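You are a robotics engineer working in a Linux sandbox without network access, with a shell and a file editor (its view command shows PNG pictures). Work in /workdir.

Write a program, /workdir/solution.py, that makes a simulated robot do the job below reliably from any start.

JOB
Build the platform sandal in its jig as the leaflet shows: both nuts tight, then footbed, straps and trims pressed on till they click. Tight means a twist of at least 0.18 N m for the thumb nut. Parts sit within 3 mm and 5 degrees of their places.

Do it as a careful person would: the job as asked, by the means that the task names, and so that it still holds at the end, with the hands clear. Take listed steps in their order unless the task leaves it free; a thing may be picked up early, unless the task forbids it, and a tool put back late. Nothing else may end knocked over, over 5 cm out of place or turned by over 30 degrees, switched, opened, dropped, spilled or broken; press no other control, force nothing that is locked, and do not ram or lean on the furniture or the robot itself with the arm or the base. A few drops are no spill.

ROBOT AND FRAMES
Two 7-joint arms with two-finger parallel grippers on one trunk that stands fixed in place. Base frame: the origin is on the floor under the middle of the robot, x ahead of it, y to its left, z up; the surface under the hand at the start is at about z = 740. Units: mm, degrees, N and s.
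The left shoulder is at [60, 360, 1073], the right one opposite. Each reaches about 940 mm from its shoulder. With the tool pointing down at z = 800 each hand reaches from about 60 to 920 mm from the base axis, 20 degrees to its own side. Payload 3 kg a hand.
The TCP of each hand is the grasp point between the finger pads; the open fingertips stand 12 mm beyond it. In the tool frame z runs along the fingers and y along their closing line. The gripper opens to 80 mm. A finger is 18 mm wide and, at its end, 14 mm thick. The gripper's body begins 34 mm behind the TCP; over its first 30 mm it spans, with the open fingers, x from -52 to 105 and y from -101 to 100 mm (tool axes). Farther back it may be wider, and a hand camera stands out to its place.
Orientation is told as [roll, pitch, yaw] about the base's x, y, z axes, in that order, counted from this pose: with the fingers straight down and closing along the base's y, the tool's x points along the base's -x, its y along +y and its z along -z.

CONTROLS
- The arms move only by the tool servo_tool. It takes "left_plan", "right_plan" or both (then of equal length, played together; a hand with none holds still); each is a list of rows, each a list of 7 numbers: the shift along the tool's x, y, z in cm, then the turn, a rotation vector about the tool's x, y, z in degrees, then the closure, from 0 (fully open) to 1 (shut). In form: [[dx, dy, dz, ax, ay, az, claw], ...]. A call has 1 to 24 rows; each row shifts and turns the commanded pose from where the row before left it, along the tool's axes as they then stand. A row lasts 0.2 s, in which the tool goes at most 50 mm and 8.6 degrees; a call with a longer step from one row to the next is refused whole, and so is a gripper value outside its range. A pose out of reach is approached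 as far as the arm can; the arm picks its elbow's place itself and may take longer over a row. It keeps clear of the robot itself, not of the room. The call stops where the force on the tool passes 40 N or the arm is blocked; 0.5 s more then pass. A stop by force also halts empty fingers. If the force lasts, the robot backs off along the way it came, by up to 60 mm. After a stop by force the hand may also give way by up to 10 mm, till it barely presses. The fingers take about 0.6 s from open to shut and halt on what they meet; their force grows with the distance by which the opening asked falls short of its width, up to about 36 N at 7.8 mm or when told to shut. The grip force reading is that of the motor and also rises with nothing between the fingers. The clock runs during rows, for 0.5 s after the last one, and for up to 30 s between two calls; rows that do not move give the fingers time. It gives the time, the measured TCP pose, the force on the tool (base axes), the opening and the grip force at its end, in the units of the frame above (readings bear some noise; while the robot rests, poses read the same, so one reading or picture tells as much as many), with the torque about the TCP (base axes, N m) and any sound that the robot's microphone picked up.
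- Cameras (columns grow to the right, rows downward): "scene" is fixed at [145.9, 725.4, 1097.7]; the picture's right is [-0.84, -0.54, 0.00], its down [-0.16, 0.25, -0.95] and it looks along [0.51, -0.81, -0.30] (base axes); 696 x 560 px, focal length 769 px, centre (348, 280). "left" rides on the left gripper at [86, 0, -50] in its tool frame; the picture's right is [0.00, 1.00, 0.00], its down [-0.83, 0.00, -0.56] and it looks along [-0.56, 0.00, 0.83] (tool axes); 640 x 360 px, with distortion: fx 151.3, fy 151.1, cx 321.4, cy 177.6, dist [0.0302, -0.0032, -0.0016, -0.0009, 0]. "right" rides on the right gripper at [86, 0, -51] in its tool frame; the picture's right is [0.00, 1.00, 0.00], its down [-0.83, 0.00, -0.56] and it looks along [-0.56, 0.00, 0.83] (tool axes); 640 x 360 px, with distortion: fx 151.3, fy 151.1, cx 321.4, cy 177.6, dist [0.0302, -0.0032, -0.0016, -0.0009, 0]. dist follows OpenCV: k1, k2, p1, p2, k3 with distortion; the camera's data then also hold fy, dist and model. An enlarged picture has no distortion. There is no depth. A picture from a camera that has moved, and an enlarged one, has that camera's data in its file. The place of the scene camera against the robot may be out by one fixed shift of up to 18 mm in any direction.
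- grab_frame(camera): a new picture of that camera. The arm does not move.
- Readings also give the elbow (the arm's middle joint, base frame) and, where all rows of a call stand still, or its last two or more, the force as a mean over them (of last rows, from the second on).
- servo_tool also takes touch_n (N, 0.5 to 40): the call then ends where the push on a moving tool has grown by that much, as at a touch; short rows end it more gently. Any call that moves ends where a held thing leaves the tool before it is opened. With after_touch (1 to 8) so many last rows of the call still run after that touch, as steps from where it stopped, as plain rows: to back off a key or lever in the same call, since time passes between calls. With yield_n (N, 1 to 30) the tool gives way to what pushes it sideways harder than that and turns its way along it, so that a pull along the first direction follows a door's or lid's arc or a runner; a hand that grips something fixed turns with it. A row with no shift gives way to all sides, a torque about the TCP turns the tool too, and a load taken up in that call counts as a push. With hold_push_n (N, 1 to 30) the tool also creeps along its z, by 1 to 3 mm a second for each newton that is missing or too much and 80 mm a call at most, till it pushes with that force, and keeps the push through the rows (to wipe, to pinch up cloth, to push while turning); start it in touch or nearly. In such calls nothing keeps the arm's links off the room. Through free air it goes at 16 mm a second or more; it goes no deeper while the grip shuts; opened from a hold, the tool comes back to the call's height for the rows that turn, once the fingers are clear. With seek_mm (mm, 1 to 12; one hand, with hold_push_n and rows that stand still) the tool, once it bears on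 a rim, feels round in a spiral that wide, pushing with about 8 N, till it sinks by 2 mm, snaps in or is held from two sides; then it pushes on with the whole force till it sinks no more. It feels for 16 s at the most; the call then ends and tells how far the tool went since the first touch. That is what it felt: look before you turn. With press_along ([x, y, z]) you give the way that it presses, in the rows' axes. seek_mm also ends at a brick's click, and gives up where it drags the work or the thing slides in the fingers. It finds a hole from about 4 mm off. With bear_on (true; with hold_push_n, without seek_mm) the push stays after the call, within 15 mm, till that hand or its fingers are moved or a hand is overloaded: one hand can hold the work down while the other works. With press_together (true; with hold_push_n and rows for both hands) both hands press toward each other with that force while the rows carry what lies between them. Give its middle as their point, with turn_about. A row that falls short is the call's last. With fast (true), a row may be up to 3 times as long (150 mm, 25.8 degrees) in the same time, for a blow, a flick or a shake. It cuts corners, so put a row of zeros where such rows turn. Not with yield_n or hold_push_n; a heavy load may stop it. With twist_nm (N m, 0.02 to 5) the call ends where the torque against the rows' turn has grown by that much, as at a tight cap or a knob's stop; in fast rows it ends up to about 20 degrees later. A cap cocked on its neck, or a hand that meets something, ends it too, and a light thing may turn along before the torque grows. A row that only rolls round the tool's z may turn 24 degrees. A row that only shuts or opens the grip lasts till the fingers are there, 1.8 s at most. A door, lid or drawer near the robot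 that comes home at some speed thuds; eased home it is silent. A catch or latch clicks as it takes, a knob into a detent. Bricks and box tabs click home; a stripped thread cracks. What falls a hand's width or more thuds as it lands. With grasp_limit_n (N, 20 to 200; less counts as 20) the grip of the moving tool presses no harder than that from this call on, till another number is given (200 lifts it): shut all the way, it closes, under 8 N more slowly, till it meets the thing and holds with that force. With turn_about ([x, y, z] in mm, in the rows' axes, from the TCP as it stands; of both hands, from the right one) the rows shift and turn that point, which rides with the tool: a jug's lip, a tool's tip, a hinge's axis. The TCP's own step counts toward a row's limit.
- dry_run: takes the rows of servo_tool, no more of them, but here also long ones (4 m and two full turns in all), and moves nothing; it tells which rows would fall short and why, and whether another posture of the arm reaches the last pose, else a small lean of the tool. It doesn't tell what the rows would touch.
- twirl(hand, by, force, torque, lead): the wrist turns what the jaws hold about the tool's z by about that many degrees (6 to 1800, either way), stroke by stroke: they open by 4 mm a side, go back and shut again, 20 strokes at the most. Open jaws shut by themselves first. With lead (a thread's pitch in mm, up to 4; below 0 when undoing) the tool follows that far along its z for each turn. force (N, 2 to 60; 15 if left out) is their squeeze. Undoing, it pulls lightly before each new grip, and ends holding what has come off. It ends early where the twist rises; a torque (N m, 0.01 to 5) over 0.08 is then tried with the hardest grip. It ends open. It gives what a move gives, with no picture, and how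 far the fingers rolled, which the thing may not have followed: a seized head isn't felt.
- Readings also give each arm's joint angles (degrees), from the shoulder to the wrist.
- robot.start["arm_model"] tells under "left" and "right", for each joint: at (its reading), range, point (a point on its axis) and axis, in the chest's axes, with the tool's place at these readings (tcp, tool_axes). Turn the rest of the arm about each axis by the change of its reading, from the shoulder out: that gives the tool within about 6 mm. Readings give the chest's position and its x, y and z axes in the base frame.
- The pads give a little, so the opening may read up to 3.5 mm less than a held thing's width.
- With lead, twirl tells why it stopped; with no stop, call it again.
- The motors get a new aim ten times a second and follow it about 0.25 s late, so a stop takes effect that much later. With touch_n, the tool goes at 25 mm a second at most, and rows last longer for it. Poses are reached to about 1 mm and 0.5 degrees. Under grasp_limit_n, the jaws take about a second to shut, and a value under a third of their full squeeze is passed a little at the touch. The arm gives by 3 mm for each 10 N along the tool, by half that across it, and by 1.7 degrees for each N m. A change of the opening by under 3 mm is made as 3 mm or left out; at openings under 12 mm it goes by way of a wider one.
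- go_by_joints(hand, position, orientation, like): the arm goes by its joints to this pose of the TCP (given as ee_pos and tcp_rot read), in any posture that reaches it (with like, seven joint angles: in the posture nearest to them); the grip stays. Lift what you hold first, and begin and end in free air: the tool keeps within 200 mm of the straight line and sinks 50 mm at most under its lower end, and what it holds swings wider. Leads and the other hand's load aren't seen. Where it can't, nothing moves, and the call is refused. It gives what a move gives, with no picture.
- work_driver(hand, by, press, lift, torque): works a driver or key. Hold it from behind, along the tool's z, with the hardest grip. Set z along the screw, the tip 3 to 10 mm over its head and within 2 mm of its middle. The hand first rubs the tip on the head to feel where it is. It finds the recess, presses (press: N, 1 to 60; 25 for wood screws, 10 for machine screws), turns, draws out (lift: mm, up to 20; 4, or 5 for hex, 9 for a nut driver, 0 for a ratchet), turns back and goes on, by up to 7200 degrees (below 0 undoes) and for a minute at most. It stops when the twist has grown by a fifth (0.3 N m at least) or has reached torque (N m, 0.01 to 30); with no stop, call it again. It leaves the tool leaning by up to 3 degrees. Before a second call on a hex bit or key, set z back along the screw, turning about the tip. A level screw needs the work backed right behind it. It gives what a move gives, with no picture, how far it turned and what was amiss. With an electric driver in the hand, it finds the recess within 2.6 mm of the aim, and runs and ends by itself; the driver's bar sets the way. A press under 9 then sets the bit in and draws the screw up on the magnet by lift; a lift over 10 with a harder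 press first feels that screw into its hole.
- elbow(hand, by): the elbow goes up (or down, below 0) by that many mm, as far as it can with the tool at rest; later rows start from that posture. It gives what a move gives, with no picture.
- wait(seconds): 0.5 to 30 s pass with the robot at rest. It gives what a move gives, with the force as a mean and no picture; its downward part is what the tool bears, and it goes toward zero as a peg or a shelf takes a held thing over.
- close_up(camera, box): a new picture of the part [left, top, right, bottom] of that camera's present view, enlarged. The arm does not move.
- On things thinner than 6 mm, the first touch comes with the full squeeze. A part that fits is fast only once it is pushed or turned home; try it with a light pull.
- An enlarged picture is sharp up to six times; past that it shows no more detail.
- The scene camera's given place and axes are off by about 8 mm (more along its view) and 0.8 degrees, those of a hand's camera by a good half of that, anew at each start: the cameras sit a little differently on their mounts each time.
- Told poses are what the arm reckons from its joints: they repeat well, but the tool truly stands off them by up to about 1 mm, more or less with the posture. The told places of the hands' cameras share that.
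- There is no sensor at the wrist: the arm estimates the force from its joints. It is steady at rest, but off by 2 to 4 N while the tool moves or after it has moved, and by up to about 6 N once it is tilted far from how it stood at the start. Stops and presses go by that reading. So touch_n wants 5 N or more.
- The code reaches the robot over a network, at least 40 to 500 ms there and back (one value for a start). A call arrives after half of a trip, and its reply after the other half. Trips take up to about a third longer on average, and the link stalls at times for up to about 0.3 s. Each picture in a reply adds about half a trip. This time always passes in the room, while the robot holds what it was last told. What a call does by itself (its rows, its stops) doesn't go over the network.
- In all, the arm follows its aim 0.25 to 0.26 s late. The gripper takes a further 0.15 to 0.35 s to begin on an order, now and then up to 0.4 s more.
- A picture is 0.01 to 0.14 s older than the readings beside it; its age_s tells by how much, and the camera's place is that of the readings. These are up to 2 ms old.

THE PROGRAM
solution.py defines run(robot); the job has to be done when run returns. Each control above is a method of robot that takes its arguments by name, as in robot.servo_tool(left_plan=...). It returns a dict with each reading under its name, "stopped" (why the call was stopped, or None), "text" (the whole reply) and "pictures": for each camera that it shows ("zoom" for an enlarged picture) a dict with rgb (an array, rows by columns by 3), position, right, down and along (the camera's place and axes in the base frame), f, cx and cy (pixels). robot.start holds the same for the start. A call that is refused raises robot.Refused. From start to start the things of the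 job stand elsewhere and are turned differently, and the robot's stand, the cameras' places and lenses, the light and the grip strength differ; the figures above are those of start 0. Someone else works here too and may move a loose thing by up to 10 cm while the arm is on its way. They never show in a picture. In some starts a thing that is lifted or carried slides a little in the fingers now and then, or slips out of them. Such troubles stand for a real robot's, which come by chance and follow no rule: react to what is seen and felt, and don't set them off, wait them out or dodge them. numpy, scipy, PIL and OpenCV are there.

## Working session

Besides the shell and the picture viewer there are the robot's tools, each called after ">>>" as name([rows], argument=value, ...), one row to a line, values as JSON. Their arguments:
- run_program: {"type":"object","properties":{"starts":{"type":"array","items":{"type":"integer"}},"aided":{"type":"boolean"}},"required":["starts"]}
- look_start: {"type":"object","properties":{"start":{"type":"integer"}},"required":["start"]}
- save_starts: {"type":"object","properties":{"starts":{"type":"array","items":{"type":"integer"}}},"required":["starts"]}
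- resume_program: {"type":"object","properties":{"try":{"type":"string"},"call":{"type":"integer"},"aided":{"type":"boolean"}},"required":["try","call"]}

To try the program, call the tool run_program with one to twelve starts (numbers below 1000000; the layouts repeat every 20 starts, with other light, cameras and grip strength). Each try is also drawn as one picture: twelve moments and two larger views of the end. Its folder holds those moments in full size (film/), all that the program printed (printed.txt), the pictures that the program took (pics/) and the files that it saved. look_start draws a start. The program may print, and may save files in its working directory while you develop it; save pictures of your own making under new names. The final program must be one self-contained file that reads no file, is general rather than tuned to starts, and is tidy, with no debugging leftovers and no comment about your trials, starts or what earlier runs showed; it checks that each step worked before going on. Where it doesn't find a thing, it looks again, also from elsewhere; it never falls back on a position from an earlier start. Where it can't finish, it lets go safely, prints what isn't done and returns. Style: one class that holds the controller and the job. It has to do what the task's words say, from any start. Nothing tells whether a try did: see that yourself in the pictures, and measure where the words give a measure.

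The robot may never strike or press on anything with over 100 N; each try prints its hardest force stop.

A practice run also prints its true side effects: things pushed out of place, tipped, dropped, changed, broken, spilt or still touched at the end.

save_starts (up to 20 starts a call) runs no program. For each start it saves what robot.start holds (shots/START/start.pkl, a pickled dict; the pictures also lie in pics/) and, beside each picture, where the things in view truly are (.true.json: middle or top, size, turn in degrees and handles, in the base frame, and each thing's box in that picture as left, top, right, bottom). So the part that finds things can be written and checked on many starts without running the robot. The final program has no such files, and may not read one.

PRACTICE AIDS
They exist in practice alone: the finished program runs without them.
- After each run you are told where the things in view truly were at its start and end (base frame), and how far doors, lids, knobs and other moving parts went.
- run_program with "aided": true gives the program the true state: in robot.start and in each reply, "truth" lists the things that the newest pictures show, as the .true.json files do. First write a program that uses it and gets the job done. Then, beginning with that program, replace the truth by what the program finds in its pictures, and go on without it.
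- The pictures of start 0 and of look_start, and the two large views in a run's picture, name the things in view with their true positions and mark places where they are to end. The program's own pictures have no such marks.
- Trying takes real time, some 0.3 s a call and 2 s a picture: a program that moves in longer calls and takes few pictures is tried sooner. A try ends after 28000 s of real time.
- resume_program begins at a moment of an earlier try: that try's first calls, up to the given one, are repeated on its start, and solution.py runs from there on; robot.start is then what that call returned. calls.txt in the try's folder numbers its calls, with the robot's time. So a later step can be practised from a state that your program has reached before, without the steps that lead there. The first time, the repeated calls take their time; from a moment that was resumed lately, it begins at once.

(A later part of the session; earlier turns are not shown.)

```bash
cd /workdir; cat src/a_shapes.py src/b_robot.py
```

```text
"""Builds the platform sandal of the leaflet with two arms and their hand cameras.

Units are mm, degrees and N.  A pose is a 4 x 4 matrix in the base frame.  A part's own frame has
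its origin in the middle of its underside and z up; a sole's x points to its toe.
"""
import itertools
from collections import Counter, namedtuple
from types import SimpleNamespace

import cv2
import numpy as np
from scipy import ndimage
from scipy.interpolate import CubicSpline
from scipy.spatial.transform import Rotation

# The kit.
SOLE_HALF = [(-112, 0), (-110.4, 10), (-104.7, 20), (-96, 27.1), (-84, 30.9), (-72, 31), (-54, 29.4),
             (-30, 28), (-6, 29.7), (12, 32.6), (30, 37), (45, 40.2), (60, 41.1), (78, 39.2),
             (90, 34.7), (102, 24.9), (108.3, 15.5), (112, 0)]
OUTSOLE, LAYER, FOOTBED, NUT = 8.0, 12.0, 16.0, 10.0        # thicknesses
STUDS, STUD_TOP, PITCH = (22.0, -82.0), 78.0, 1.25
TIGHT = 0.28        # N m: a reading that proves a nut tight, with room for the reading's error
STRAPS = {      # where its slots lie, the height to hold it at, and half of its middle line
    "toe strap": SimpleNamespace(slot=60.0, hold=23.5, half=[
        (33.5, 0), (33.5, 8.3), (33, 17.9), (30.4, 29.4), (23.3, 40.3), (11.9, 46.7), (0, 48.3)]),
    "instep strap": SimpleNamespace(slot=-30.0, hold=50.0, half=[
        (21, 0), (21, 7.8), (22.5, 26.1), (25.5, 46.1), (24.9, 60.1), (16, 70.9), (0, 74.5)])}
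# Where a sole can be gripped, with its width there and the room to leave; and where it can be touched to drag it.
SOLE_GRIPS = ((-30, 57, 17), (-22, 57, 17), (-38, 57, 17), (-6, 61, 12), (-56, 60, 12), (-78, 62, 12))
SOLE_SPOTS = tuple(itertools.product((5, -45, 50), (0, 16, -16)))
SOLES = ("outsole", "blue layer", "yellow layer", "footbed")
TRIMS = ("daisy", "button")

# The workplace, in the outsole's axes: the board, and boxes for the jig's blocks and what lies beside the board.
BOARD_X, BOARD_Y, BOARD = (-450, 450), (-75, 225), 10.0
FIXTURES = [((-124, -15, 0), (-112, 15, 6)), ((112, -15, 0), (124, 15, 6)),
            ((-92, 32, 0), (-68, 44, 6)), ((-92, -44, 0), (-68, -32, 6)),
            ((44, 41, 0), (68, 53, 6)), ((44, -53, 0), (68, -41, 6)),
            ((478, -160, -10), (640, 320, 85)), ((-640, -160, -10), (-510, 320, 48))]
SPARE_SPOTS = [(x, y, 0) for x in (215, 300) for y in (-15, 75, 165)] + [(x, -170, -BOARD) for x in (110, 220, 330)]
LEAFLET = ((-212, 247, -10), (212, 382, 260))       # it leans from one corner to the other

# The leaflet's steps: a part, how it is fixed, the x and z of its seat on the outsole, how far above
# the seat it meets what guides it there, and by how much it must sink from that to be in the guide.
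Step = namedtuple("Step", "kind fixing x z rise sink")
STEPS = [*(Step(f"{colour} layer", "stack", 0, 8 + 12 * index, 70 - 12 * index, 4.5)
           for index, colour in enumerate(("blue", "yellow", "blue", "yellow", "blue"))),
         *(Step("nut", "screw", x, 68, 11, 1.4) for x in STUDS), Step("footbed", "click", 0, 69, 9, 3.5),
         Step("toe strap", "click", 60, 75.5, 10.5, 3.5), Step("instep strap", "click", -30, 75.5, 10.5, 3.5),
         Step("daisy", "click", 60, 128.5, 5.5, 2.2), Step("button", "click", -30, 154.5, 4.5, 2.2)]

# Colour cues: weights of log red, green and blue that fall from a part to its surroundings.
BLUE, YELLOW, RED, DARK, LIGHT, ANY = np.array([
    (-0.8, 0, 0.8), (0.2, 0.8, -1), (1, -1, 0), (-0.3, -0.3, -0.3), (0.3, 0.3, 0.3), (0, 0, 0)])
# What a part's middle looks like: for each cue, the values at which the part is ruled out and likely.
COLOURS = {"outsole": [(DARK, 0.3, 0.6), (BLUE, 0.6, 0.3)],
           "blue layer": [(BLUE, 0.2, 0.5)], "yellow layer": [(YELLOW, 0.1, 0.3)],
           "footbed": [(BLUE, 0.3, 0.1), (YELLOW, 0.6, 0.35), (DARK, 0.9, 0.6)],
           **dict.fromkeys(("nut", *TRIMS), [(YELLOW, 0.05, 0.3), (RED, 0.7, 0.45)])}
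# How far (pixels) an edge is sought in each round of a fit that starts near its goal, or far from it.
NEAR, FAR = (12, 8, 5, 3, 2), (24, 16, 12, 8, 8, 5, 3, 2)
# How a strap can rest (a rotation vector), and after what turn it then looks the same again.
STRAP_RESTS = (((0, 90, 0), 360), ((0, 0, 0), 180), ((95, 0, 0), 360), ((135, 0, 0), 360))

# The robot.  A box is its low and its high corner; those of the palm are in the tool frame.
SIDES = {"left": 1, "right": -1}
PALM = [((-24, -101, -60), (24, 101, -34)), ((-32, -101, -108), (32, 101, -60)), ((-52, -24, -100), (-24, 24, -46)),
        ((32, -10, -108), (90, 10, -65)), ((72, -18, -90), (116, 18, -41)), ((-58, -101, -260), (90, 101, -108))]
WRIST, WRIST_SWEEP, WRIST_RADIUS = 207.0, 100.0, 52.0       # its rounded links sweep a disc behind the tool
TIP = 12.0          # how far the fingers reach beyond the tool's point
GIVE = 0.3          # mm by which the arm gives along the tool for each newton
UPPER_ARM, FOREARM, WRIST_OFFSET = 327.0, 393.0, 88.0
PARK = (560, 160, 15)       # from the left shoulder
UPRIGHT = [-15, 5, 0, 110, 0, 65, -15]      # about an arm's joint angles there, with the elbow up
TABLE = 740.0
TRIES, ALIKE = 12, 4    # how many tries a step gets, and how many of them may fail in the same way, slips aside
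# Yaw, lean, sway and distance of the views in which a hand's camera is checked.
CALIBRATION_VIEWS = ((170, 22, 0, 280), (175, 32, -15, 180), (130, 5, 18, 200), (85, 25, -20, 170),
                     (45, 5, 15, 250), (-5, 5, -10, 180), (-60, 20, 0, 210))
# The spots over which a hand surveys its half of the board; each new survey takes the next three.
SURVEY_SPOTS = (((290, 70), (50, 70), (200, -140)), ((380, 110), (150, 130), (300, -120)),
                ((330, 40), (100, 100), (120, -180)))
# A spiral of sideways shifts at which a part is offered to its guide, one after the other.
HOPS = [0.65 * np.sqrt(k % 16) * np.array([np.cos(2.4 * k), np.sin(2.4 * k), 0]) for k in range(48)]

UP = np.array([0.0, 0.0, 1.0])
DOWN = np.diag([-1.0, 1.0, -1.0])
CORNERS = np.array(list(itertools.product((0, 1), repeat=3)))


def turn(vector):
    """The rotation matrix of a rotation vector in degrees."""
    return Rotation.from_rotvec(vector, degrees=True).as_matrix()


def rotvec(matrix):
    return Rotation.from_matrix(matrix[:3, :3]).as_rotvec(degrees=True)


def frame(shift=(0, 0, 0), rotation=(0, 0, 0)):
    """A pose from a position and a rotation vector or matrix."""
    pose = np.eye(4)
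    pose[:3, :3] = turn(rotation) if np.ndim(rotation) == 1 else rotation
    pose[:3, 3] = shift
    return pose


def inverse(pose):
    return frame(-pose[:3, :3].T @ pose[:3, 3], pose[:3, :3].T)


def placed(pose, points):
    return np.asarray(points, float) @ pose[:3, :3].T + pose[:3, 3]


def raised(pose, height):
    return frame(pose[:3, 3] + height * UP, pose[:3, :3])


def backed(tool, distance):
    return frame(tool[:3, 3] - distance * tool[:3, 2], tool[:3, :3])


def apart(a, b):
    """The distance and the angle between two poses."""
    return np.linalg.norm(a[:3, 3] - b[:3, 3]), np.linalg.norm(rotvec(inverse(a) @ b))


def toward(a, b, share):
    """The pose that lies this share of the way from one pose to another."""
    step = inverse(a) @ b
    return a @ frame(share * step[:3, 3], share * rotvec(step))


def slant(pose):
    """The angle between a pose's z axis and the vertical."""
    return np.degrees(np.arccos(min(abs(pose[2, 2]), 1.0)))


def unit(vectors):
    return vectors / np.maximum(np.linalg.norm(vectors, axis=-1, keepdims=True), 1e-9)


def heading(vector):
    return np.degrees(np.arctan2(vector[1], vector[0]))


def corners(box):
    return np.asarray(box, float)[CORNERS, (0, 1, 2)]


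def best_first(options):
    return sorted((option for option in options if np.isfinite(option.cost)), key=lambda option: option.cost)


def best_fit(fits):
    return max(fits, key=lambda fit: fit[1])


def likeness(kind, colours):
    """How well log colours suit a part, from 0 to 1."""
    return np.prod([np.clip((colours @ cue - low) / (high - low), 0, 1) for cue, low, high in COLOURS[kind]], axis=0)


def convincing(kind, quality):
    """Whether a fit on the sandal, where edges lie close together, is too good to be a mistaken one."""
    return quality > (0.52 if kind in STRAPS else 0.6)


def hand_boxes(gap):
    """The hand with its fingers `gap` apart."""
    fingers = [np.sort([(-wide, side * gap / 2, back), (wide, side * (gap / 2 + thick), front)], axis=0)
               for side in (1, -1) for wide, thick, back, front in ((9, 14, -10, TIP), (11, 30, -34, -10))]
    return np.array(fingers + PALM, float)


def spaced(line, step):
    """Evenly spaced points along an open polyline."""
    way = np.r_[0, np.cumsum(np.linalg.norm(np.diff(line, axis=0), axis=1))]
    at = np.linspace(0, way[-1], int(way[-1] / step) + 2)
    return np.column_stack([np.interp(at, way, column) for column in line.T])


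def smooth(knots, step, ends="not-a-knot"):
    """Evenly spaced points on the spline through the knots."""
    way = np.r_[0, np.cumsum(np.linalg.norm(np.diff(knots, axis=0), axis=1))]
    return spaced(CubicSpline(way, knots, bc_type=ends)(np.linspace(0, way[-1], 600)), step)


def ring(radius, count=24, x=0.0):
    angle = np.linspace(0, 2 * np.pi, count, endpoint=False)
    return np.column_stack([x + radius * np.cos(angle), radius * np.sin(angle)])


def oblong(x0, x1, y0, y1):
    return np.array([(x0, y0), (x1, y0), (x1, y1), (x0, y1)], float)


def grid(x, y, cell):
    return np.dstack(np.meshgrid(np.arange(*x, cell), np.arange(*y, cell), indexing="ij"))


def at_height(points, z):
    return np.concatenate([points, np.broadcast_to(z, points.shape[:-1])[..., None]], axis=-1)


def prism(outline, low, high, cue, step=2.0, top=None, axes=np.eye(3)):
    """Samples of the edges of an upright prism over an anticlockwise outline.

    A sample has a point, a tangent, the normals of its two faces and a colour cue.  It shows where
    just one of the faces is in sight; a crease (the upper rim, if `top` gives its cue) shows always.
    """
    ahead = np.roll(outline, -1, axis=0)
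    tangents = at_height(unit(ahead - outline), 0)
    walls = np.cross(tangents, UP)
    rows = []
    for a, b, tangent, wall, before in zip(outline, ahead, tangents, walls, np.roll(walls, 1, axis=0)):
        count = max(1, round(np.linalg.norm(b - a) / step))
        for point in a + (b - a) * (np.arange(count)[:, None] + 0.5) / count:
            rows.append([[*point, high], tangent, UP, wall, cue if top is None else top, top is not None])
            if low < high:
                rows.append([[*point, low], tangent, -UP, wall, cue, False])
        for z in np.arange(low + step / 2, high, step):
            rows.append([[*a, z], UP, before, wall, cue, False])
    point, tangent, one, two, cues, crease = (np.array(column) for column in zip(*rows))
    return dict(point=point @ axes, tangent=tangent @ axes, one=one @ axes, two=two @ axes, cue=cues,
                crease=crease)


def opening(outline, z, cue):
    """The rim of a hole or slot."""
    return prism(outline[::-1], z, z, cue, 1.0, top=cue)


def lathe(profile, cue, crease=None):
    """The rings at which the profile (radius, z) of a round part bends."""
    slopes, rings = unit(np.diff(profile, axis=0)), []
    for (radius, z), *sides in zip(profile[1:], slopes, slopes[1:]):
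        rim = prism(ring(radius, 48), z, z, cue, 1.4, top=crease)
        two, one = (dz * rim["two"] - dr * UP for dr, dz in sides)
        rings.append({**rim, "one": one, "two": two})
    return rings


def shape(pieces, cloud, period, **more):
    """A part: its edges, a cloud of points on it, and the turn after which it fits its seat again."""
    edges = {key: np.concatenate([piece[key] for piece in pieces]) for key in pieces[0]}
    box = np.array([cloud.min(axis=0), cloud.max(axis=0)])
    return SimpleNamespace(**edges, cloud=cloud, box=box, middle=box.mean(axis=0), period=period, **more)


def flat_shape(pieces, outline, face, period, top=None):
    size = np.abs(outline).max()
    spots = grid((-size, size), (-size, size), 4.0).reshape(-1, 2)
    inside = spots[[cv2.pointPolygonTest(outline.astype(np.float32), spot, False) > 0 for spot in spots]]
    cloud = np.vstack([at_height(inside, face - 1), at_height(outline, face), at_height(outline, 0)])
    return shape(pieces, cloud, period, outline=outline, size=size, face=face, top=top or face, skin=None)


def strap_shape(half):
    """An arch 25 wide (x) and 3 thick, with a tab at each foot and a stud on its crown."""
    half = np.array(half, float)
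    line = smooth(np.vstack([half[1:], half[-2:0:-1] * (-1, 1)]), 2.5, ((1, (0, 1)), (1, (0, -1))))
    normal = unit(np.gradient(line, axis=0))[:, ::-1] * (1, -1)
    axes = np.array([(0, 1, 0), (0, 0, 1), (1, 0, 0)], float)
    outer, inner, crown = line + 1.5 * normal, line - 1.5 * normal, half[-1, 1]
    pieces = [prism(np.vstack([outer, inner[::-1]]), -12.5, 12.5, RED, axes=axes),
              prism(ring(8.3), crown + 2.5, crown + 2.5, -RED, top=-RED)]
    cells = [(np.array([outer[i], outer[i + 1], inner[i + 1], inner[i]]), 12.5) for i in range(len(line) - 1)]
    for foot in (half[0, 0], -half[0, 0]):
        tab = oblong(foot - 1.5, foot + 1.5, 0, half[1, 1])
        pieces.append(prism(tab, -10, 10, RED, 1.0, axes=axes))
        cells.append((tab, 10))
    skin = np.array([np.vstack([at_height(cell, -w), at_height(cell, w)]) @ axes for cell, w in cells])
    outside = spaced(np.vstack([(outer[0, 0], 0), outer, (outer[-1, 0], 0)]), 3.0)
    cloud = np.vstack([at_height(outside, w) @ axes for w in np.linspace(-12.5, 12.5, 5)]
                      + [at_height(inner, w) @ axes for w in (-12.5, 12.5)] + [at_height(ring(3, 6), crown + 9)])
    return shape(pieces, cloud, 180, top=crown + 9, skin=skin,
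                 line=at_height(line, 0) @ axes, normal=at_height(normal, 0) @ axes)


def daisy_shape():
    """Eight petals on a hidden hub, round a yellow cone."""
    half = np.array([(19.1, 0), (18.4, 2.35), (15.8, 4.4), (12, 5)])
    petal = smooth(np.vstack([half[:0:-1] * (1, -1), half]), 1.5)
    petals = np.vstack([petal[:-1] @ turn([0, 0, angle])[:2, :2].T for angle in range(0, 360, 45)])
    heart = lathe([(0, 12.3), (6.4, 12.3), (5.3, 14.8), (0, 14.8)], YELLOW)
    return flat_shape([prism(petals, 6.8, 11.8, ANY, 1.5, top=ANY), *heart], petals, 11.8, 45, top=15)


def button_shape():
    """A round wall that meets a low dome in a crease."""
    profile = [(11, 0), (11, 10), (8.3, 12.4), (0, 14)]
    wall = prism(ring(11), 0, 10, YELLOW, 1.4)
    wall = {key: column[wall["point"][:, 2] < 10] for key, column in wall.items()}
    return flat_shape([wall, *lathe(profile, YELLOW), *lathe(profile[:3], YELLOW, ANY)], ring(11), 10.5, 15, top=14)


def kit_shapes():
    half = np.array(SOLE_HALF, float)
    sole = smooth(np.vstack([half * (1, -1), half[-2::-1]]), 3.0, "periodic")[:-1]
    holes = [opening(ring(4.6, 28, x), LAYER, ANY) for x in STUDS]
    slots = [opening(oblong(s.slot - 10.6, s.slot + 10.6, y - 2.4, y + 2.4), FOOTBED, LIGHT)
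             for s in STRAPS.values() for y in (s.half[0][0], -s.half[0][0])]
    nut, plate = ring(13, 12), ring(8.3, 32)
    return {
        "outsole": flat_shape([prism(sole, 0, OUTSOLE, DARK, 3)], sole, OUTSOLE, 360),
        "blue layer": flat_shape([prism(sole, 0, LAYER, BLUE, 3), *holes], sole, LAYER, 360),
        "yellow layer": flat_shape([prism(sole, 0, LAYER, YELLOW, 3), *holes], sole, LAYER, 360),
        "footbed": flat_shape([prism(sole, 0, FOOTBED, RED, 3, top=ANY), *slots], sole, FOOTBED, 360),
        "nut": flat_shape([prism(nut, 0, NUT, YELLOW, 1, top=ANY), opening(ring(4.3), NUT, LIGHT)], nut, NUT, 30),
        "daisy": daisy_shape(),
        "button": button_shape(),
        "plate": flat_shape([prism(plate, 0, 0, -RED, top=-RED)], plate, 0, 360),
        **{kind: strap_shape(strap.half) for kind, strap in STRAPS.items()}}


def grip(point, closing, approach, width, spare=12.0, final=False):
    """A way to hold a part: the tool's pose in the part's frame, and whether it will do for fitting it."""
    rotation = np.column_stack([np.cross(closing, approach), closing, approach])
    return SimpleNamespace(pose=frame(point, rotation), width=width, gap=min(width + spare, 80.0), final=final)


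def flat_grips(kind, model):
    """Across a sole, best at its waist, or a small part between its corners; the fingertips just clear the ground."""
    sole = kind in SOLES
    lift = {"daisy": 3.5, "footbed": 3.0}.get(kind, 1.7)
    places = SOLE_GRIPS if sole else [(0, 2 * model.size, 12)]
    grips = []
    for (x, width, spare), yaw, pitch in itertools.product(places, range(0, 360, 180 if sole else 15),
                                                           (0, 15, -15, 24, -24, 30, -30, 36, -36)):
        closing = turn([0, 0, yaw + model.period / 2])[:, 1 if sole else 0]
        approach = turn(pitch * closing) @ -UP
        point = (x, 0, lift - TIP * approach[2] + 9 * np.linalg.norm(approach[:2]))
        fitting = abs(x + 30) < 10 if sole else yaw % model.period == 0
        grips.append(grip(point, closing, approach, width, spare, final=fitting and not pitch))
    return grips


def strap_grips(kind, model):
    """Across both legs; and, only to move the strap, by its wall or across its band."""
    x, y, _ = np.eye(3)
    bends = list(zip(model.line, model.normal))[2:-2]
    walls = [(point, normal, 3, 11) for point, normal in bends[::3] if abs(point[1]) > 17]
    walls.append(((model.line[:, 2].max() + 3.75) * UP, UP, 10.5, 5.5))     # over its stud
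    grips = []
    for side in (1, -1):
        for angle, way in itertools.product((0, 15, 25, 30, 35, 40, 45, 50, 60, 75, 90, 105, 120), (1, -1)):
            approach = turn(way * angle * y) @ -UP
            grips.append(grip(STRAPS[kind].hold * UP - 5.5 * approach, side * y, approach, 2 * model.box[1, 1],
                              final=angle <= 50))
        for (point, normal), angle in itertools.product(bends[1::4], (0, 13, -13, 24, -24, 35, -35)):
            grips.append(grip(point, side * x, turn(angle * x) @ -normal, 25))
        for (point, normal, width, short), way, angle in itertools.product(
                walls, (x, -x), (0, 12, -12, 20, -20, 27, -27, 34, -34, 42, -42)):
            approach = turn(angle * normal) @ way
            grips.append(grip(point - short * approach, side * normal, approach, width, 22))
    return grips


def drag_grips(kind, model, spot):
    """The fingertips on top of a flat part: apart on a sole, and together on a small part."""
    sole = kind in SOLES
    grips = []
    for yaw, roll in itertools.product(range(0, 360, 180 if sole else 30), (0, 12, -12, 24, -24, 36, -36)):
        closing = turn([0, 0, yaw])[:, 0]
        approach = turn(roll * closing) @ -UP
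        point = np.array([*spot, model.top + 0.5 + 9 * np.linalg.norm(approach[:2])]) - TIP * approach
        grips.append(grip(point, closing, approach, 72 * sole, 0))
    return grips


def plan_gaps(cloud, solids, shifts):
    """Seen from above, how far a cloud keeps from each solid at each of its shifts; below zero they overlap."""
    ways = ring(1, 72).T
    fronts = np.array([(solid[:, :2] @ ways).max(axis=0) for solid in solids])
    backs = (cloud[:, :2] @ ways).min(axis=0) + shifts[:, :2] @ ways
    return (backs[:, None] - fronts).max(axis=2)
class Trouble(Exception):
    """A step did not work out."""


class Slip(Trouble):
    """A part has left the fingers."""


class SandalBuilder:
    def __init__(self, robot):
        self.robot = robot
        self.state = robot.start
        self.shapes = kit_shapes()
        self.grips = {kind: (strap_grips if kind in STRAPS else flat_grips)(kind, model)
                      for kind, model in self.shapes.items()}
        self.bias = {hand: np.zeros(3) for hand in SIDES}       # brings both arms' readings into one frame
        self.aim = {hand: self.pose(hand) for hand in SIDES}    # the pose that the rows so far add up to
        self.claw = dict.fromkeys(SIDES, 0.0)
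        self.load = dict.fromkeys(SIDES)
        self.optics, self.lens, self.shoulder = {}, {}, {}
        for hand in SIDES:
            picture = self.optics[hand] = robot.start["pictures"][hand]
            axes = Rotation.from_matrix(np.column_stack([picture[key] for key in ("right", "down", "along")]))
            self.lens[hand] = inverse(self.pose(hand)) @ frame(picture["position"], axes.as_matrix())
            self.shoulder[hand] = (np.array(robot.start["arm_model"][hand]["point"][0])
                                   @ np.array(robot.start["chest axes"]) + robot.start["chest position"])
        self.board = self.sandal = None
        self.room = np.zeros((0, 3))
        self.parts = []         # the loose parts
        self.done = 0           # how many of the steps are done
        self.fitter = None      # the hand that has set out for the seat in this step
        self.barred = []        # hands and the poses that they turned out not to reach
        self.surveys = 0
        self.clicked = False

    # ---- Moving ----

    def call(self, control, **arguments):
        reply = getattr(self.robot, control)(**arguments)
        if "left_ee_pos" in reply:
            self.state = reply
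        self.clicked |= any(sound in str(reply.get("heard")) for sound in ("snap", "click"))
        return reply

    def pose(self, hand):
        rotation = Rotation.from_euler("xyz", self.state[f"{hand}_tcp_rot"], degrees=True)
        return frame(self.state[f"{hand}_ee_pos"] + self.bias[hand], rotation.as_matrix() @ DOWN)

    def gap(self, hand):
        return self.state[f"{hand}_grip_width"]

    def force(self, hand):
        return np.linalg.norm(self.state[f"{hand}_ft_force"])

    def holding(self, hand):
        return self.load[hand] and self.gap(hand) > self.load[hand].width / 2 - 0.5

    def check_hold(self, hand):
        if self.load[hand] and not self.holding(hand):
            raise Slip(f"the {self.load[hand].kind} has slipped out of the fingers")

    def bearing(self, hand, point):
        return heading(point - self.shoulder[hand])

    def attitude(self, hand, point, yaw, lean=0.0, sway=0.0):
        """A tool rotation: the fingers lean away from the shoulder and sway across that."""
        tilt = turn([0, 0, self.bearing(hand, point)]) @ (sway, -lean, 0)
        return turn(tilt) @ turn([0, 0, yaw]) @ DOWN

    def spelled(self, hand, pose):
        """A pose as position, tilt and a yaw that is counted within the wrist's range."""
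        axis = -pose[:3, 2]
        tilt = unit(np.cross(UP, axis)) * np.degrees(np.arccos(np.clip(axis[2], -1, 1)))
        middle = self.bearing(hand, pose[:3, 3]) - 45 * SIDES[hand]
        yaw = heading(turn(-tilt) @ -pose[:3, 0])
        return np.r_[pose[:3, 3], tilt[:2], middle + (yaw - middle + 180) % 360 - 180]

    def between(self, hand, start, goal, stride=45.0, swing=8.0):
        """The poses, a row apart, that lead from one pose to another."""
        a, b = self.spelled(hand, start), self.spelled(hand, goal)
        turning = np.linalg.norm(b[3:5] - a[3:5]) + abs(b[5] - a[5])
        count = int(max(np.linalg.norm(b[:3] - a[:3]) / stride, turning / swing)) + 1
        return [frame(x[:3], turn([*x[3:5], 0]) @ turn([0, 0, x[5]]) @ DOWN)
                for x in np.linspace(a, b, count + 1)[1:]]

    def through(self, hand, goals, start=None, **pace):
        poses = [self.aim[hand] if start is None else start]
        for goal in goals:
            if max(apart(poses[-1], goal)) > 0.01:
                poses += self.between(hand, poses[-1], goal, **pace)
        return poses[1:] or poses

    def rows(self, hand, poses):
        steps = [inverse(a) @ b for a, b in zip([self.aim[hand], *poses], poses)]
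        return [[*(step[:3, 3] / 10).tolist(), *rotvec(step).tolist(), self.claw[hand]] for step in steps]

    def play(self, hand, poses, **options):
        """Takes the tool through the poses; tells why it stopped, if it did."""
        for first in range(0, len(poses), 24):
            batch = poses[first:first + 24]
            stopped = self.call("servo_tool", **{f"{hand}_plan": self.rows(hand, batch)}, **options)["stopped"]
            self.aim[hand] = batch[-1]
            if stopped:
                self.aim[hand] = self.pose(hand)
                return stopped
        return None

    def push(self, hand, poses, force, **options):
        """Goes through the poses while pressing straight down; afterwards the aim lies under the tool."""
        stopped = self.play(hand, poses, hold_push_n=force, press_along=(-self.aim[hand][2, :3]).tolist(), **options)
        if not stopped:
            give = GIVE * (1 + self.aim[hand][2, 2] ** 2) / 2 * self.state[f"{hand}_ft_force"][2]
            self.aim[hand] = raised(self.aim[hand], self.pose(hand)[2, 3] - give - self.aim[hand][2, 3])
        return stopped

    def ease(self, hand):
        """Stops pressing."""
        self.play(hand, self.through(hand, [raised(self.aim[hand], self.pose(hand)[2, 3] - self.aim[hand][2, 3])]))

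    def move(self, hand, *goals, **pace):
        """A move through free air, at whose end the reckoned aim is checked against the reading."""
        stopped = self.play(hand, self.through(hand, goals, **pace))
        distance, angle = apart(self.aim[hand], self.pose(hand))
        self.aim[hand] = toward(self.aim[hand], self.pose(hand), 1.0 if distance > 1.5 or angle > 0.8 else 0.3)
        self.check_hold(hand)
        if distance > 10:
            self.barred.append((hand, goals[-1]))
        if stopped or distance > 10:
            raise Trouble(f"the {hand} arm did not get through ({stopped or 'out of reach'})")

    def feel(self, hand, goal, force, stride=5.0):
        """A slow move that ends at a touch; tells why it stopped, if it did."""
        return self.play(hand, self.through(hand, [goal], stride=stride), touch_n=force) or ""

    def set_gap(self, hand, gap):
        self.claw[hand] = float(np.clip(1 - gap / 80, 0, 1))
        if self.play(hand, [self.aim[hand]]):       # a stop halts the fingers
            self.play(hand, [self.aim[hand]])

    def strain(self, hand, pose):
        """How near a pose is to the end of the arm's reach or the wrist's range; beyond 1 it is past it."""
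        axis = pose[:3, 2]
        wrist = pose[:3, 3] - WRIST * axis - self.shoulder[hand]
        along = wrist @ axis
        across = np.linalg.norm(wrist - along * axis) - WRIST_OFFSET
        stretch = np.hypot(across, along)
        spread = np.arccos(min((stretch ** 2 + FOREARM ** 2 - UPPER_ARM ** 2) / (2 * stretch * FOREARM), 1))
        bend = np.degrees(np.arctan2(across, along) - spread) - 12
        twist = self.spelled(hand, pose)[5] - self.bearing(hand, pose[:3, 3]) + 45 * SIDES[hand]
        return max(abs(stretch - 513) / 195, abs(twist) / 152, abs(bend - 75) / 90)

    def can_follow(self, hand, goals):
        """Asks the robot whether the arm gets through these poses."""
        poses = self.through(hand, goals, stride=1000, swing=70)
        try:
            reply = self.call("dry_run", **{f"{hand}_plan": self.rows(hand, poses)})
        except self.robot.Refused:
            return False
        return f"{hand} hand would fall short" not in reply
```

```bash
cd /workdir; cat src/c_vision.py src/d_find.py
```

```text
    # ---- Looking ----

    def viewpoint(self, hand, point, distance, rotation):
        """The tool pose from which the camera sees the point well clear of the fingers."""
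        ray = turn([0, -22, 0]) @ UP
        return frame(point - rotation @ (self.lens[hand][:3, 3] + distance * ray), rotation)

    def shoot(self, hand, points, margin=10.0):
        """An enlarged picture that shows these points with a margin (mm) round them."""
        optics = self.optics[hand]
        local = placed(inverse(self.pose(hand) @ self.lens[hand]), points)
        depth = np.maximum(local[:, 2:], 10.0)
        flat = np.clip(local[:, :2] / depth, -2, 2)
        radial = 1 + np.polyval([optics["dist"][1], optics["dist"][0], 0], (flat ** 2).sum(axis=1))
        pixels = (optics["cx"], optics["cy"]) + optics["f"] * flat * radial[:, None]
        spare = optics["f"] * margin / depth
        low, high = (pixels - spare).min(axis=0), (pixels + spare).max(axis=0)
        size = np.array(optics["rgb"].shape[1::-1])
        finest = max(optics["f"] / (3 * np.median(depth)), 1 / 6)      # three pixels to a mm will do
        half = size / 2 * min(max(*((high - low) / size), finest), 1)
        middle = np.clip((low + high) / 2, half, size - half)
        box = np.round(np.r_[middle - half, middle + half]).astype(int).tolist()
        picture = self.call("close_up", camera=hand, box=box)["pictures"]["zoom"]
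        view = SimpleNamespace(hand=hand, tool=self.pose(hand), f=picture["f"], rgb=np.array(picture["rgb"]),
                               centre=np.array([picture["cx"], picture["cy"]]), blurs={})
        view.free = np.pad(np.ones(np.subtract(view.rgb.shape[:2], 8), np.uint8), 4)
        own = [*hand_boxes(self.gap(hand))[:4], ((-32, -101, -36), (32, 101, -34))]
        self.blank(view, [placed(view.tool, corners(box)) for box in own])
        colours = np.log(view.rgb[::4, ::4][view.free[::4, ::4] > 0] + 12.0)
        colours = colours[colours.sum(axis=1) > np.percentile(colours.sum(axis=1), 30)]
        tint = np.ptp(colours, axis=1)
        view.grey = np.median(colours[tint <= np.percentile(tint, 25)], axis=0)
        return view

    def blank(self, view, solids):
        """Leaves what these solids hide out of the view."""
        view.free &= 1 - cv2.dilate(self.cover(view, solids), np.ones((7, 7), np.uint8))

    def camera(self, view, lens=None):
        """The true pose of the camera that took the view."""
        return view.tool @ (self.lens[view.hand] if lens is None else lens)

    def project(self, view, points, camera=None):
        local = placed(inverse(self.camera(view) if camera is None else camera), points)
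        return view.centre + view.f * local[..., :2] / np.maximum(local[..., 2:], 5.0)

    @staticmethod
    def sample(image, pixels):
        pixels = pixels.astype(np.float32)
        if pixels.ndim == 2:
            return SandalBuilder.sample(image, pixels[:, None])[:, 0]
        return cv2.remap(image, pixels[..., 0], pixels[..., 1], cv2.INTER_LINEAR)

    @staticmethod
    def blurred(view, sigma):
        if sigma not in view.blurs:
            view.blurs[sigma] = cv2.GaussianBlur(view.rgb.astype(np.float32), (0, 0), sigma)
        return view.blurs[sigma]

    def cover(self, view, solids):
        """A mask of the pixels on which convex solids (given by their corners) fall."""
        mask = np.zeros(view.rgb.shape[:2], np.uint8)
        for solid in solids:
            pixels = np.clip(self.project(view, solid), -3000, 3000)
            cv2.fillConvexPoly(mask, cv2.convexHull(np.round(pixels * 8).astype(np.int32)), 1, shift=3)
        return mask

    def shown_edges(self, view, model, pose):
        """The edge samples that should show: their indices, pixels and outward normals."""
        eye = placed(inverse(pose), self.camera(view)[:3, 3]) - model.point
        one, two = ((face * eye).sum(axis=1) > 0 for face in (model.one, model.two))
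        index = np.flatnonzero((one ^ two) | (model.crease & one))
        point = model.point[index]
        pixels, ahead, outside = (self.project(view, placed(pose, point + 0.1 * step)) for step in
                                  (0, model.tangent[index], model.one[index] + model.two[index]))
        normals = unit(ahead - pixels)[:, ::-1] * (1, -1)
        walls = self.project(view, placed(pose, point + 0.1 * model.two[index]))
        outside = np.where(model.crease[index, None], walls, outside)
        normals *= np.where(((outside - pixels) * normals).sum(axis=1) < 0, -1, 1)[:, None]
        keep = self.sample(view.free, pixels) > 0
        if model.skin is not None:
            body = self.cover(view, placed(pose, model.skin))
            keep &= model.crease[index] | (self.sample(body, pixels + 3 * normals) == 0)
        return index[keep], pixels[keep], normals[keep]

    # ---- Fitting a part's edges to pictures ----

    def match(self, view, model, pose, reach):
        """For each shown edge sample, the likeliest edge of the picture within `reach` pixels."""
        index, pixels, normals = self.shown_edges(view, model, pose)
        if len(index) < 10:
            return None
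        fine = reach <= 3
        step = reach / 8
        offsets = np.arange(-11, 12) * step
        image = self.blurred(view, 0.8 if fine else 1.5 if reach < 16 else 3.0)
        line = self.sample(image, pixels[:, None] + offsets[:, None] * normals[:, None])
        if fine:
            strength = np.linalg.norm(line[:, 1:-5] - line[:, 5:-1], axis=2) / (line.mean(axis=(1, 2))[:, None] + 30)
        else:
            line = np.log(line + 12)
            drop = sum(line[:, 3 - k:20 - k] - line[:, 3 + k:20 + k] for k in (1, 2, 3)) / 3
            cue = model.cue[index]
            signed = np.einsum("nsc,nc->ns", drop, cue)
            contrast = np.linalg.norm(drop, axis=2) * 0.4
            strength = np.where(cue.any(axis=1)[:, None], np.maximum(signed, 0) + 0.15 * contrast, contrast)
        best = np.argmax(strength * np.exp(-0.5 * (offsets[3:-3] / reach) ** 2), axis=1)
        rows, inner = np.arange(len(best)), np.clip(best, 1, 15)
        before, peak, after = (strength[rows, inner + k] for k in (-1, 0, 1))
        shift = np.clip(0.5 * (before - after) / np.minimum(before - 2 * peak + after, -1e-6), -1, 1)
        weight = peak ** 2 / (peak ** 2 + (0.04 if fine else 0.08) ** 2) * (best == inner)
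        offset = (inner - 8 + shift) * step
        return SimpleNamespace(view=view, index=index, points=model.point[index], pixels=pixels, normals=normals,
                               found=pixels + offset[:, None] * normals, offset=offset, weight=weight)

    def misfit(self, match, pose, lens=None):
        pixels = self.project(match.view, placed(pose, match.points), self.camera(match.view, lens))
        return ((pixels - match.found) * match.normals).sum(axis=1)

    @staticmethod
    def solve(misfits, weights, start, spread, scale, rounds=3):
        """Robust least squares; `spread` is how far each unknown is expected to be from zero."""
        x = np.array(start, float)
        for _ in range(rounds):
            error = misfits(x)
            slopes = np.column_stack([(misfits(x + step) - error) / 0.01 for step in 0.01 * np.eye(len(x))])
            weight = weights / (1 + (error / scale) ** 2) ** 2 / (3 * scale) ** 2
            x -= np.linalg.solve(slopes.T @ (slopes * weight[:, None]) + np.diag(spread ** -2.0),
                                 slopes.T @ (weight * error) + x / spread ** 2)
        return x

    def fit(self, views, kind, guess, spread, about=None, reaches=NEAR):
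        """Refines a pose; gives it with the share of its edges that the pictures confirm.

        `spread` is the doubt in the guess: shifts and turns along the axes of the frame `about`.
        """
        model = self.shapes[kind]
        if about is None:
            about = frame(placed(guess, model.middle))
        local = inverse(about) @ guess

        def posed(x):
            return about @ frame(x[:3], x[3:]) @ local

        x = np.zeros(6)
        for reach in (*reaches, None):
            matches = [self.match(view, model, posed(x), reach or 3) for view in views]
            matches = [match for match in matches if match]
            if not matches:
                return guess, 0.0
            weights = np.concatenate([match.weight for match in matches])
            if reach:
                x = self.solve(lambda y: np.concatenate([self.misfit(m, posed(y)) for m in matches]),
                               weights, x, np.array(spread, float), reach / 2, rounds=2)
        offsets = np.concatenate([match.offset for match in matches])
        quality = np.mean(weights * np.exp(-(offsets / 1.5) ** 2))
        if kind in STRAPS:      # glitter has edges everywhere, so the outline must also part red from the rest
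            drops = np.concatenate([self.red_drop(match)[~model.crease[match.index]] for match in matches] + [[0]])
            quality = np.sqrt(quality * np.mean(np.clip((drops - 0.15) / 0.3, 0, 1)))
        return posed(x), float(quality)

    def colour_match(self, view, kind, pose):
        """How well, from 0 to 1, the picture shows the colour of a flat part's face at this pose."""
        model = self.shapes[kind]
        pixels = self.project(view, placed(pose, at_height(0.6 * model.outline, model.face)))
        colours = np.log(self.sample(self.blurred(view, 1.5), pixels) + 12) - view.grey
        shown = colours[self.sample(view.free, pixels) > 0]
        return likeness(kind, np.median(shown, axis=0)) if len(shown) else 0.0

    def red_drop(self, match):
        """By how much the picture is redder just inside each of the model's edges than just outside."""
        line = match.pixels[:, None] + np.array([[-7], [-2], [2.5]]) * match.normals[:, None]
        red = np.log(self.sample(self.blurred(match.view, 0.8), line) + 12) @ RED
        return red[:, :2].max(axis=1) - red[:, 2]


    # ---- Finding the jig ----

    def find_outsole(self):
        """Looks for the outsole from over the table, and from elsewhere if it isn't there."""
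        for (x, y), hand in itertools.product(((600, 180), (750, 100), (450, 350)), SIDES):
            point = np.array([x, y * SIDES[hand], TABLE])
            self.look_from(hand, point, 380, [(-178 * SIDES[hand], lean) for lean in (22, 30, 38)])
            view = self.shoot(hand, point + corners([(-230, -350, 0), (230, 350, 0)]), margin=0)
            ranges = point[:2, None] + [(-220, 220), (-400, 400)]
            for guess in self.guesses([view], "outsole", *ranges, 2):
                pose, quality = self.fit([view], "outsole", guess, (10, 10, 10, 1, 1, 5))
                if quality > 0.6:
                    return self.grounded(pose)
        raise Trouble("the outsole was not found")

    def find_jig(self):
        """Finds the outsole in its jig, checks both cameras on it and maps what stands round it."""
        self.board = self.sandal = self.find_outsole()
        seen = {hand: self.calibrate(hand, self.board) for hand in SIDES}
        mean = np.mean(list(seen.values()), axis=0)
        self.board = self.sandal = frame(mean[:3, 3], [0, 0, heading(mean[:3, 0])])
        for hand in SIDES:
            self.bias[hand] = mean[:3, 3] - seen[hand][:3, 3]
            self.aim[hand] = frame(self.bias[hand]) @ self.aim[hand]
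        rim = oblong(*BOARD_X, *BOARD_Y)
        solids = [at_height(spaced(np.vstack([rim, rim[:1]]), 4), -2)]
        for (x0, y0, low), (x1, y1, high) in FIXTURES:
            walls = spaced(oblong(x0, x1, y0, y1)[[0, 1, 2, 3, 0]], 6)
            solids += [at_height(walls, z) for z in np.arange(high, low, -12)]
            solids.append(at_height(grid((x0, x1), (y0, y1), 16).reshape(-1, 2), high))
        slope = spaced(np.array(LEAFLET)[:, 1:], 6)
        solids += [np.insert(slope, 0, x, axis=1) for x in np.linspace(LEAFLET[0][0], LEAFLET[1][0], 60)]
        self.room = placed(self.board, np.vstack(solids))

    def calibrate(self, hand, outsole):
        """Finds how the hand's camera sits on its mount, from views all round the outsole."""
        model, told = self.shapes["outsole"], self.lens[hand]
        spread = np.array([6, 6, 6, 0.5, 0.5, 0.5, 20, 20, 10, 0.2, 0.2, 3])
        x, views = np.zeros(12), []

        def unpack(y):
            return outsole @ frame(y[6:9], y[9:]), told @ frame(y[:3], y[3:6])

        def adjust(matches, scales):
            weights = np.concatenate([match.weight for match in matches])
            for scale in scales:
                x[:] = self.solve(lambda y: np.concatenate([self.misfit(m, *unpack(y)) for m in matches]),
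                                  weights, x, spread, scale)
            self.lens[hand] = unpack(x)[1]

        matches = []
        for yaw, lean, sway, distance in CALIBRATION_VIEWS:
            guess = unpack(x)[0]
            point = guess[:3, 3]
            yaw = self.bearing(hand, point) - SIDES[hand] * yaw
            try:
                self.look_from(hand, point, distance, [(yaw, lean + more, sway) for more in (0, 8, -8, 16)])
            except Trouble:
                continue
            view = self.shoot(hand, placed(guess, model.cloud), margin=20 if len(views) < 3 else 10)
            seen, quality = self.fit([view], "outsole", guess, (12, 12, 12, 1, 1, 3), reaches=FAR)
            if quality > 0.3:
                views.append(view)
                matches.append(self.match(view, model, seen, 3))
                adjust(matches, (30, 8, 2))
        if len(views) < 4:
            raise Trouble(f"the {hand} camera could not be checked on the outsole")
        for reach in (3, 2):
            adjust([self.match(view, model, unpack(x)[0], reach) for view in views], (1,))
        return unpack(x)[0]
```

```bash
cd /workdir; cat src/e_scan.py
```

```text
    # ---- Finding parts ----

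    def overhead(self, views, spots, height):
        """The views as from above, at a height over the spots: log colours, not a number where unseen."""
        pictures = []
        for view in views:
            pixels = self.project(view, spots + height * UP)
            colours = np.log(self.sample(self.blurred(view, 0.8), pixels) + 12) - view.grey
            pictures.append(np.where(self.sample(view.free, pixels)[..., None] > 0, colours, np.nan))
        return np.array(pictures, np.float32)

    @staticmethod
    def scan(maps, spots, marks, layers, yaws):
        """Slides and turns a template's marks over the maps; gives the best scores with their poses."""
        cell = spots[1, 0, 0] - spots[0, 0, 0]
        pad = int(np.linalg.norm(marks, axis=1).max() / cell) + 2
        rows, columns = maps.shape[1:]
        maps = np.pad(maps.astype(np.float32), ((0, 0), (pad, pad), (pad, pad)))
        best, best_yaw = np.zeros((2, rows, columns))
        for yaw in yaws:
            score = np.zeros((rows, columns), np.float32)
            offsets = np.round(marks @ turn([0, 0, yaw])[:2, :2].T / cell).astype(int) + pad
            for layer, (i, j) in zip(layers(yaw), offsets):
                score += maps[layer, i:i + rows, j:j + columns]
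            best_yaw[score > best] = yaw
            best = np.maximum(best, score)
        return best / len(marks), best_yaw

    @staticmethod
    def peaks(score, yaws, spots, count):
        width = int(20 / (spots[1, 0, 0] - spots[0, 0, 0]))
        tops = np.argwhere((score == ndimage.maximum_filter(score, width)) & (score > 0.25))
        tops = sorted(map(tuple, tops), key=lambda top: -score[top])[:count]
        return [(score[top], frame(spots[top], [0, 0, yaws[top]])) for top in tops]

    def flat_guesses(self, views, kind, spots, count):
        """Likely poses of a flat part, by the edges along its outline and the colour in its middle."""
        model, cell = self.shapes[kind], spots[1, 0, 0] - spots[0, 0, 0]
        pictures = self.overhead(views, spots, model.face)
        slopes = [(np.roll(pictures, -1, axis) - np.roll(pictures, 1, axis)) for axis in (1, 2)]
        along = [np.linalg.norm(np.cos(a) * slopes[0] + np.sin(a) * slopes[1], axis=-1)
                 for a in np.radians(np.arange(0, 180, 22.5))]
        maps = []
        for k in range(8):
            edge = np.maximum(along[k] - along[k - 4], 0)
            edge = np.nansum(edge / (edge + 0.15), axis=0) / np.maximum(np.isfinite(edge).sum(axis=0), 1)
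            maps.append((edge + ndimage.maximum_filter(edge, 3)) / 2)
        line = spaced(np.vstack([model.outline, model.outline[:1]]), max(model.size / 16, 2))
        marks, across = (line[1:] + line[:-1]) / 2, heading(np.diff(line, axis=0).T) + 90
        score, yaws = self.scan(np.array(maps), spots, marks,
                                lambda yaw: np.round((across + yaw) / 22.5).astype(int) % 8,
                                np.arange(0, model.period, min(15, 150 * cell / model.size)))
        colour = np.ma.median(np.ma.masked_invalid(pictures), axis=0).filled(0)
        colour = cv2.GaussianBlur(colour, (0, 0), model.size / 6 / cell)
        return self.peaks(score * likeness(kind, colour), yaws, spots, count)

    def strap_guesses(self, views, kind, spots, count):
        """Likely poses of a strap, by what is red in all views at each of several heights."""
        model, step = self.shapes[kind], 8.0
        red = np.array([np.fmin.reduce(self.overhead(views, spots, z) @ RED) for z in np.arange(4, 90, step)])
        red = np.clip((np.nan_to_num(red) - 0.3) / 0.3, 0, 1)
        maps = np.concatenate([(red + ndimage.maximum_filter(red, (1, 3, 3))) / 2, 1 - red])
        line, normal = model.line[::3], model.normal[::3]
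        band = np.vstack([line + (w, 0, 0) for w in (-8, 0, 8)])
        beside = np.vstack([line + 9 * normal, line - 9 * normal, line[[0, -1]] - 15 * UP])
        guesses = []
        for tilt, period in STRAP_RESTS:
            rest = self.resting(kind, turn(tilt))
            marks = placed(rest, np.vstack([band, beside]))
            layers = np.clip(marks[:, 2] // step, 0, len(red) - 1).astype(int)
            layers[len(band):] += len(red)
            score, yaws = self.scan(maps, spots, marks[:, :2], lambda _: layers, np.arange(0, period, 8))
            guesses += [(top, pose @ rest) for top, pose in self.peaks(score, yaws, spots, count) if top > 0.5]
        return guesses

    def guesses(self, views, kind, x, y, count, level=None):
        """The best guesses at poses of such a part in the ranges x and y, on the ground or at the given level."""
        small = kind not in SOLES and kind not in STRAPS
        border = np.array([-1, 1]) * (np.abs(self.shapes[kind].box - self.shapes[kind].middle).max() + 15)
        spots = grid(x + border, y + border, 1.25 if small else 2.5)
        spots = at_height(spots, level or self.ground(spots, 0 if small else 35))
        found = (self.strap_guesses if kind in STRAPS else self.flat_guesses)(views, kind, spots, count)
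        middle, half = np.mean([x, y], axis=1), np.ptp([x, y], axis=1) / 2 + 15
        return [pose for _, pose in sorted(found, key=lambda guess: -guess[0])
                if all(abs(placed(pose, self.shapes[kind].middle)[:2] - middle) < half)]

    def resting(self, kind, rotation):
        """The pose in which a part, so turned, rests on the origin."""
        model = self.shapes[kind]
        return frame(-np.r_[(rotation @ model.middle)[:2], (model.cloud @ rotation[2]).min()], rotation)

    def middle(self, part):
        return placed(part.pose, self.shapes[part.kind].middle)

    def settle(self, views, kind, guess):
        """A loose part as the views show it near the guess: at rest, unless it clearly leans on something."""
        found = []
        for spread, reaches, doubt in (((4, 4, 0.4, 0.1, 0.1, 8), NEAR, 0), ((6, 6, 0.4, 0.1, 0.1, 10), FAR, 0.03),
                                       ((4, 4, 4, 20, 20, 10), FAR, 0.12)):
            pose, quality = self.fit(views, kind, guess, spread, reaches=reaches)
            found.append(SimpleNamespace(kind=kind, pose=pose, quality=quality - doubt))
        return max(found, key=lambda part: part.quality)

    def in_sight(self, view, points):
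        return self.sample(view.free, self.project(view, points)).mean()

    def sightings(self, hand, views, kinds, x, y):
        """Scans the views for parts of these kinds, and checks each small guess in a closer picture."""
        found, doubts = [], [[] for _ in views]
        for kind in dict.fromkeys(kinds):
            for guess in self.guesses(views, kind, x, y, kinds.count(kind) + 2):
                if kind in SOLES or kind in STRAPS:
                    found.append(self.settle(views, kind, guess))
                else:
                    cloud = self.cloud(kind, guess)
                    ranks = [apart(view.tool, guess)[0] - 500 * self.in_sight(view, cloud) for view in views]
                    doubts[np.argmin(ranks)].append((kind, guess))
        for view, guesses in reversed(list(zip(views, doubts))):
            closer = []
            for kind, guess in guesses:
                cloud = self.cloud(kind, guess)
                close = next((close for close in closer if self.in_sight(close, cloud) == 1), None)
                if close is None:
                    if not closer:
                        self.travel(hand, view.tool)
                    close = self.shoot(hand, cloud, margin=35)
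                    closer.append(close)
                found.append(self.settle([close], kind, guess))
        return found

    def look_round(self, hand, kinds):
        """Looks the hand's half of the board over; gives all that might be a part of these kinds."""
        outward = np.sign(self.board[1, 0]) * SIDES[hand]
        views = []
        for x, y in SURVEY_SPOTS[self.surveys % len(SURVEY_SPOTS)]:
            point = placed(self.board, (outward * x, y, 0))
            try:
                self.look_from(hand, point, 330, [(-178 * SIDES[hand], lean) for lean in (22, 30, 10, 38, 0, -10, 46)])
            except Trouble:
                continue
            views.append(self.shoot(hand, point + corners([(-190, -250, 0), (200, 250, 0)]), margin=0))
            self.blank(views[-1], self.sandal_solids())
        ends = placed(self.board, [(-40 * outward, BOARD_Y[0] - 220, 0), (520 * outward, BOARD_Y[1] + 50, 0)])
        return self.sightings(hand, views, kinds, *np.sort(ends, axis=0).T[:2]) if views else []

    def look_over_sandal(self, hand, kinds):
        """Gives all that might be a part of these kinds that has dropped onto the sandal or leans against it."""
        soles = [step for step in STEPS[:self.done] if step.kind in SOLES]
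        top = max((step.z + self.shapes[step.kind].face for step in soles), default=OUTSOLE)
        point, views, found = placed(self.sandal, (0, 0, top)), [], []
        for sway in (12, -12):
            self.look_from(hand, point, 290, [(-178 * SIDES[hand], lean, sway) for lean in (22, 30, 10, 38, 0)])
            views.append(self.shoot(hand, self.cloud("outsole", raised(self.sandal, top)), margin=75))
        x, y = point[:2, None] + [(-90, 90), (-170, 170)]
        for kind in dict.fromkeys(kinds):
            for height in (20, 45, STUD_TOP) if kind in SOLES else (top,):
                for guess in self.guesses(views[-1:], kind, x, y, 3, self.level() + height):
                    found.append(self.settle(views, kind, guess))
        fitted = [SimpleNamespace(kind=step.kind, pose=self.seat(step)) for step in STEPS[:self.done]]
        return [part for part in found if not any(self.same_spot(part, other) for other in fitted)]

    def survey(self):
        """Finds the parts that are still to be fitted; while one is in doubt, looks again from elsewhere."""
        found = []
        for _ in SURVEY_SPOTS:
            for hand in SIDES:
                found += self.look_round(hand, [step.kind for step in STEPS[self.done:]])
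            self.surveys += 1
            if doubtful := self.choose(found):
                found += self.look_over_sandal(list(SIDES)[self.surveys % 2], doubtful)
            if not self.choose(found):
                return

    def choose(self, found):
        """Takes the likeliest of the sightings for the loose parts; gives the kinds that are missing or in doubt."""
        missing, self.parts = [step.kind for step in STEPS[self.done:]], []
        for part in sorted(found, key=self.certainty, reverse=True):
            if (part.kind in missing and self.certainty(part) > 0
                    and not any(self.same_spot(part, other) for other in self.parts)):
                self.parts.append(part)
                missing.remove(part.kind)
        return missing + [part.kind for part in self.parts if self.certainty(part) < 0.1]

    @staticmethod
    def certainty(part):
        """By how much a sighting fits better than a mistaken one can."""
        return part.quality - (0.52 if part.kind in STRAPS or part.kind in SOLES else 0.45)

    def same_spot(self, a, b):
        """Whether two sightings claim the same piece of the picture."""
        if (a.kind in SOLES) != (b.kind in SOLES) or (a.kind in STRAPS) != (b.kind in STRAPS):
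            return False
        ours, theirs = (self.cloud(part.kind, part.pose)[::3] for part in (a, b))
        nearest = np.linalg.norm(ours[:, None] - theirs, axis=2).min(axis=1)
        return np.mean(nearest < 6) > 0.35

    def inspect(self, hand, part, doubt=20.0):
        """Brings a loose part's pose up to date from a close picture; it may be so many mm off."""
        view = self.shoot(hand, self.cloud(part.kind, part.pose), margin=doubt + 2)
        x, y = self.middle(part)[:2, None] + (-doubt, doubt)
        guesses = self.guesses([view], part.kind, x, y, 1)
        kept, *others = (self.settle([view], part.kind, guess) for guess in [part.pose, *guesses])
        seen = max([kept, *(other for other in others if other.quality > kept.quality + 0.07)], key=lambda p: p.quality)
        if self.certainty(seen) < 0:
            raise Trouble(f"the {part.kind} is not where it was")
        part.pose = seen.pose
```

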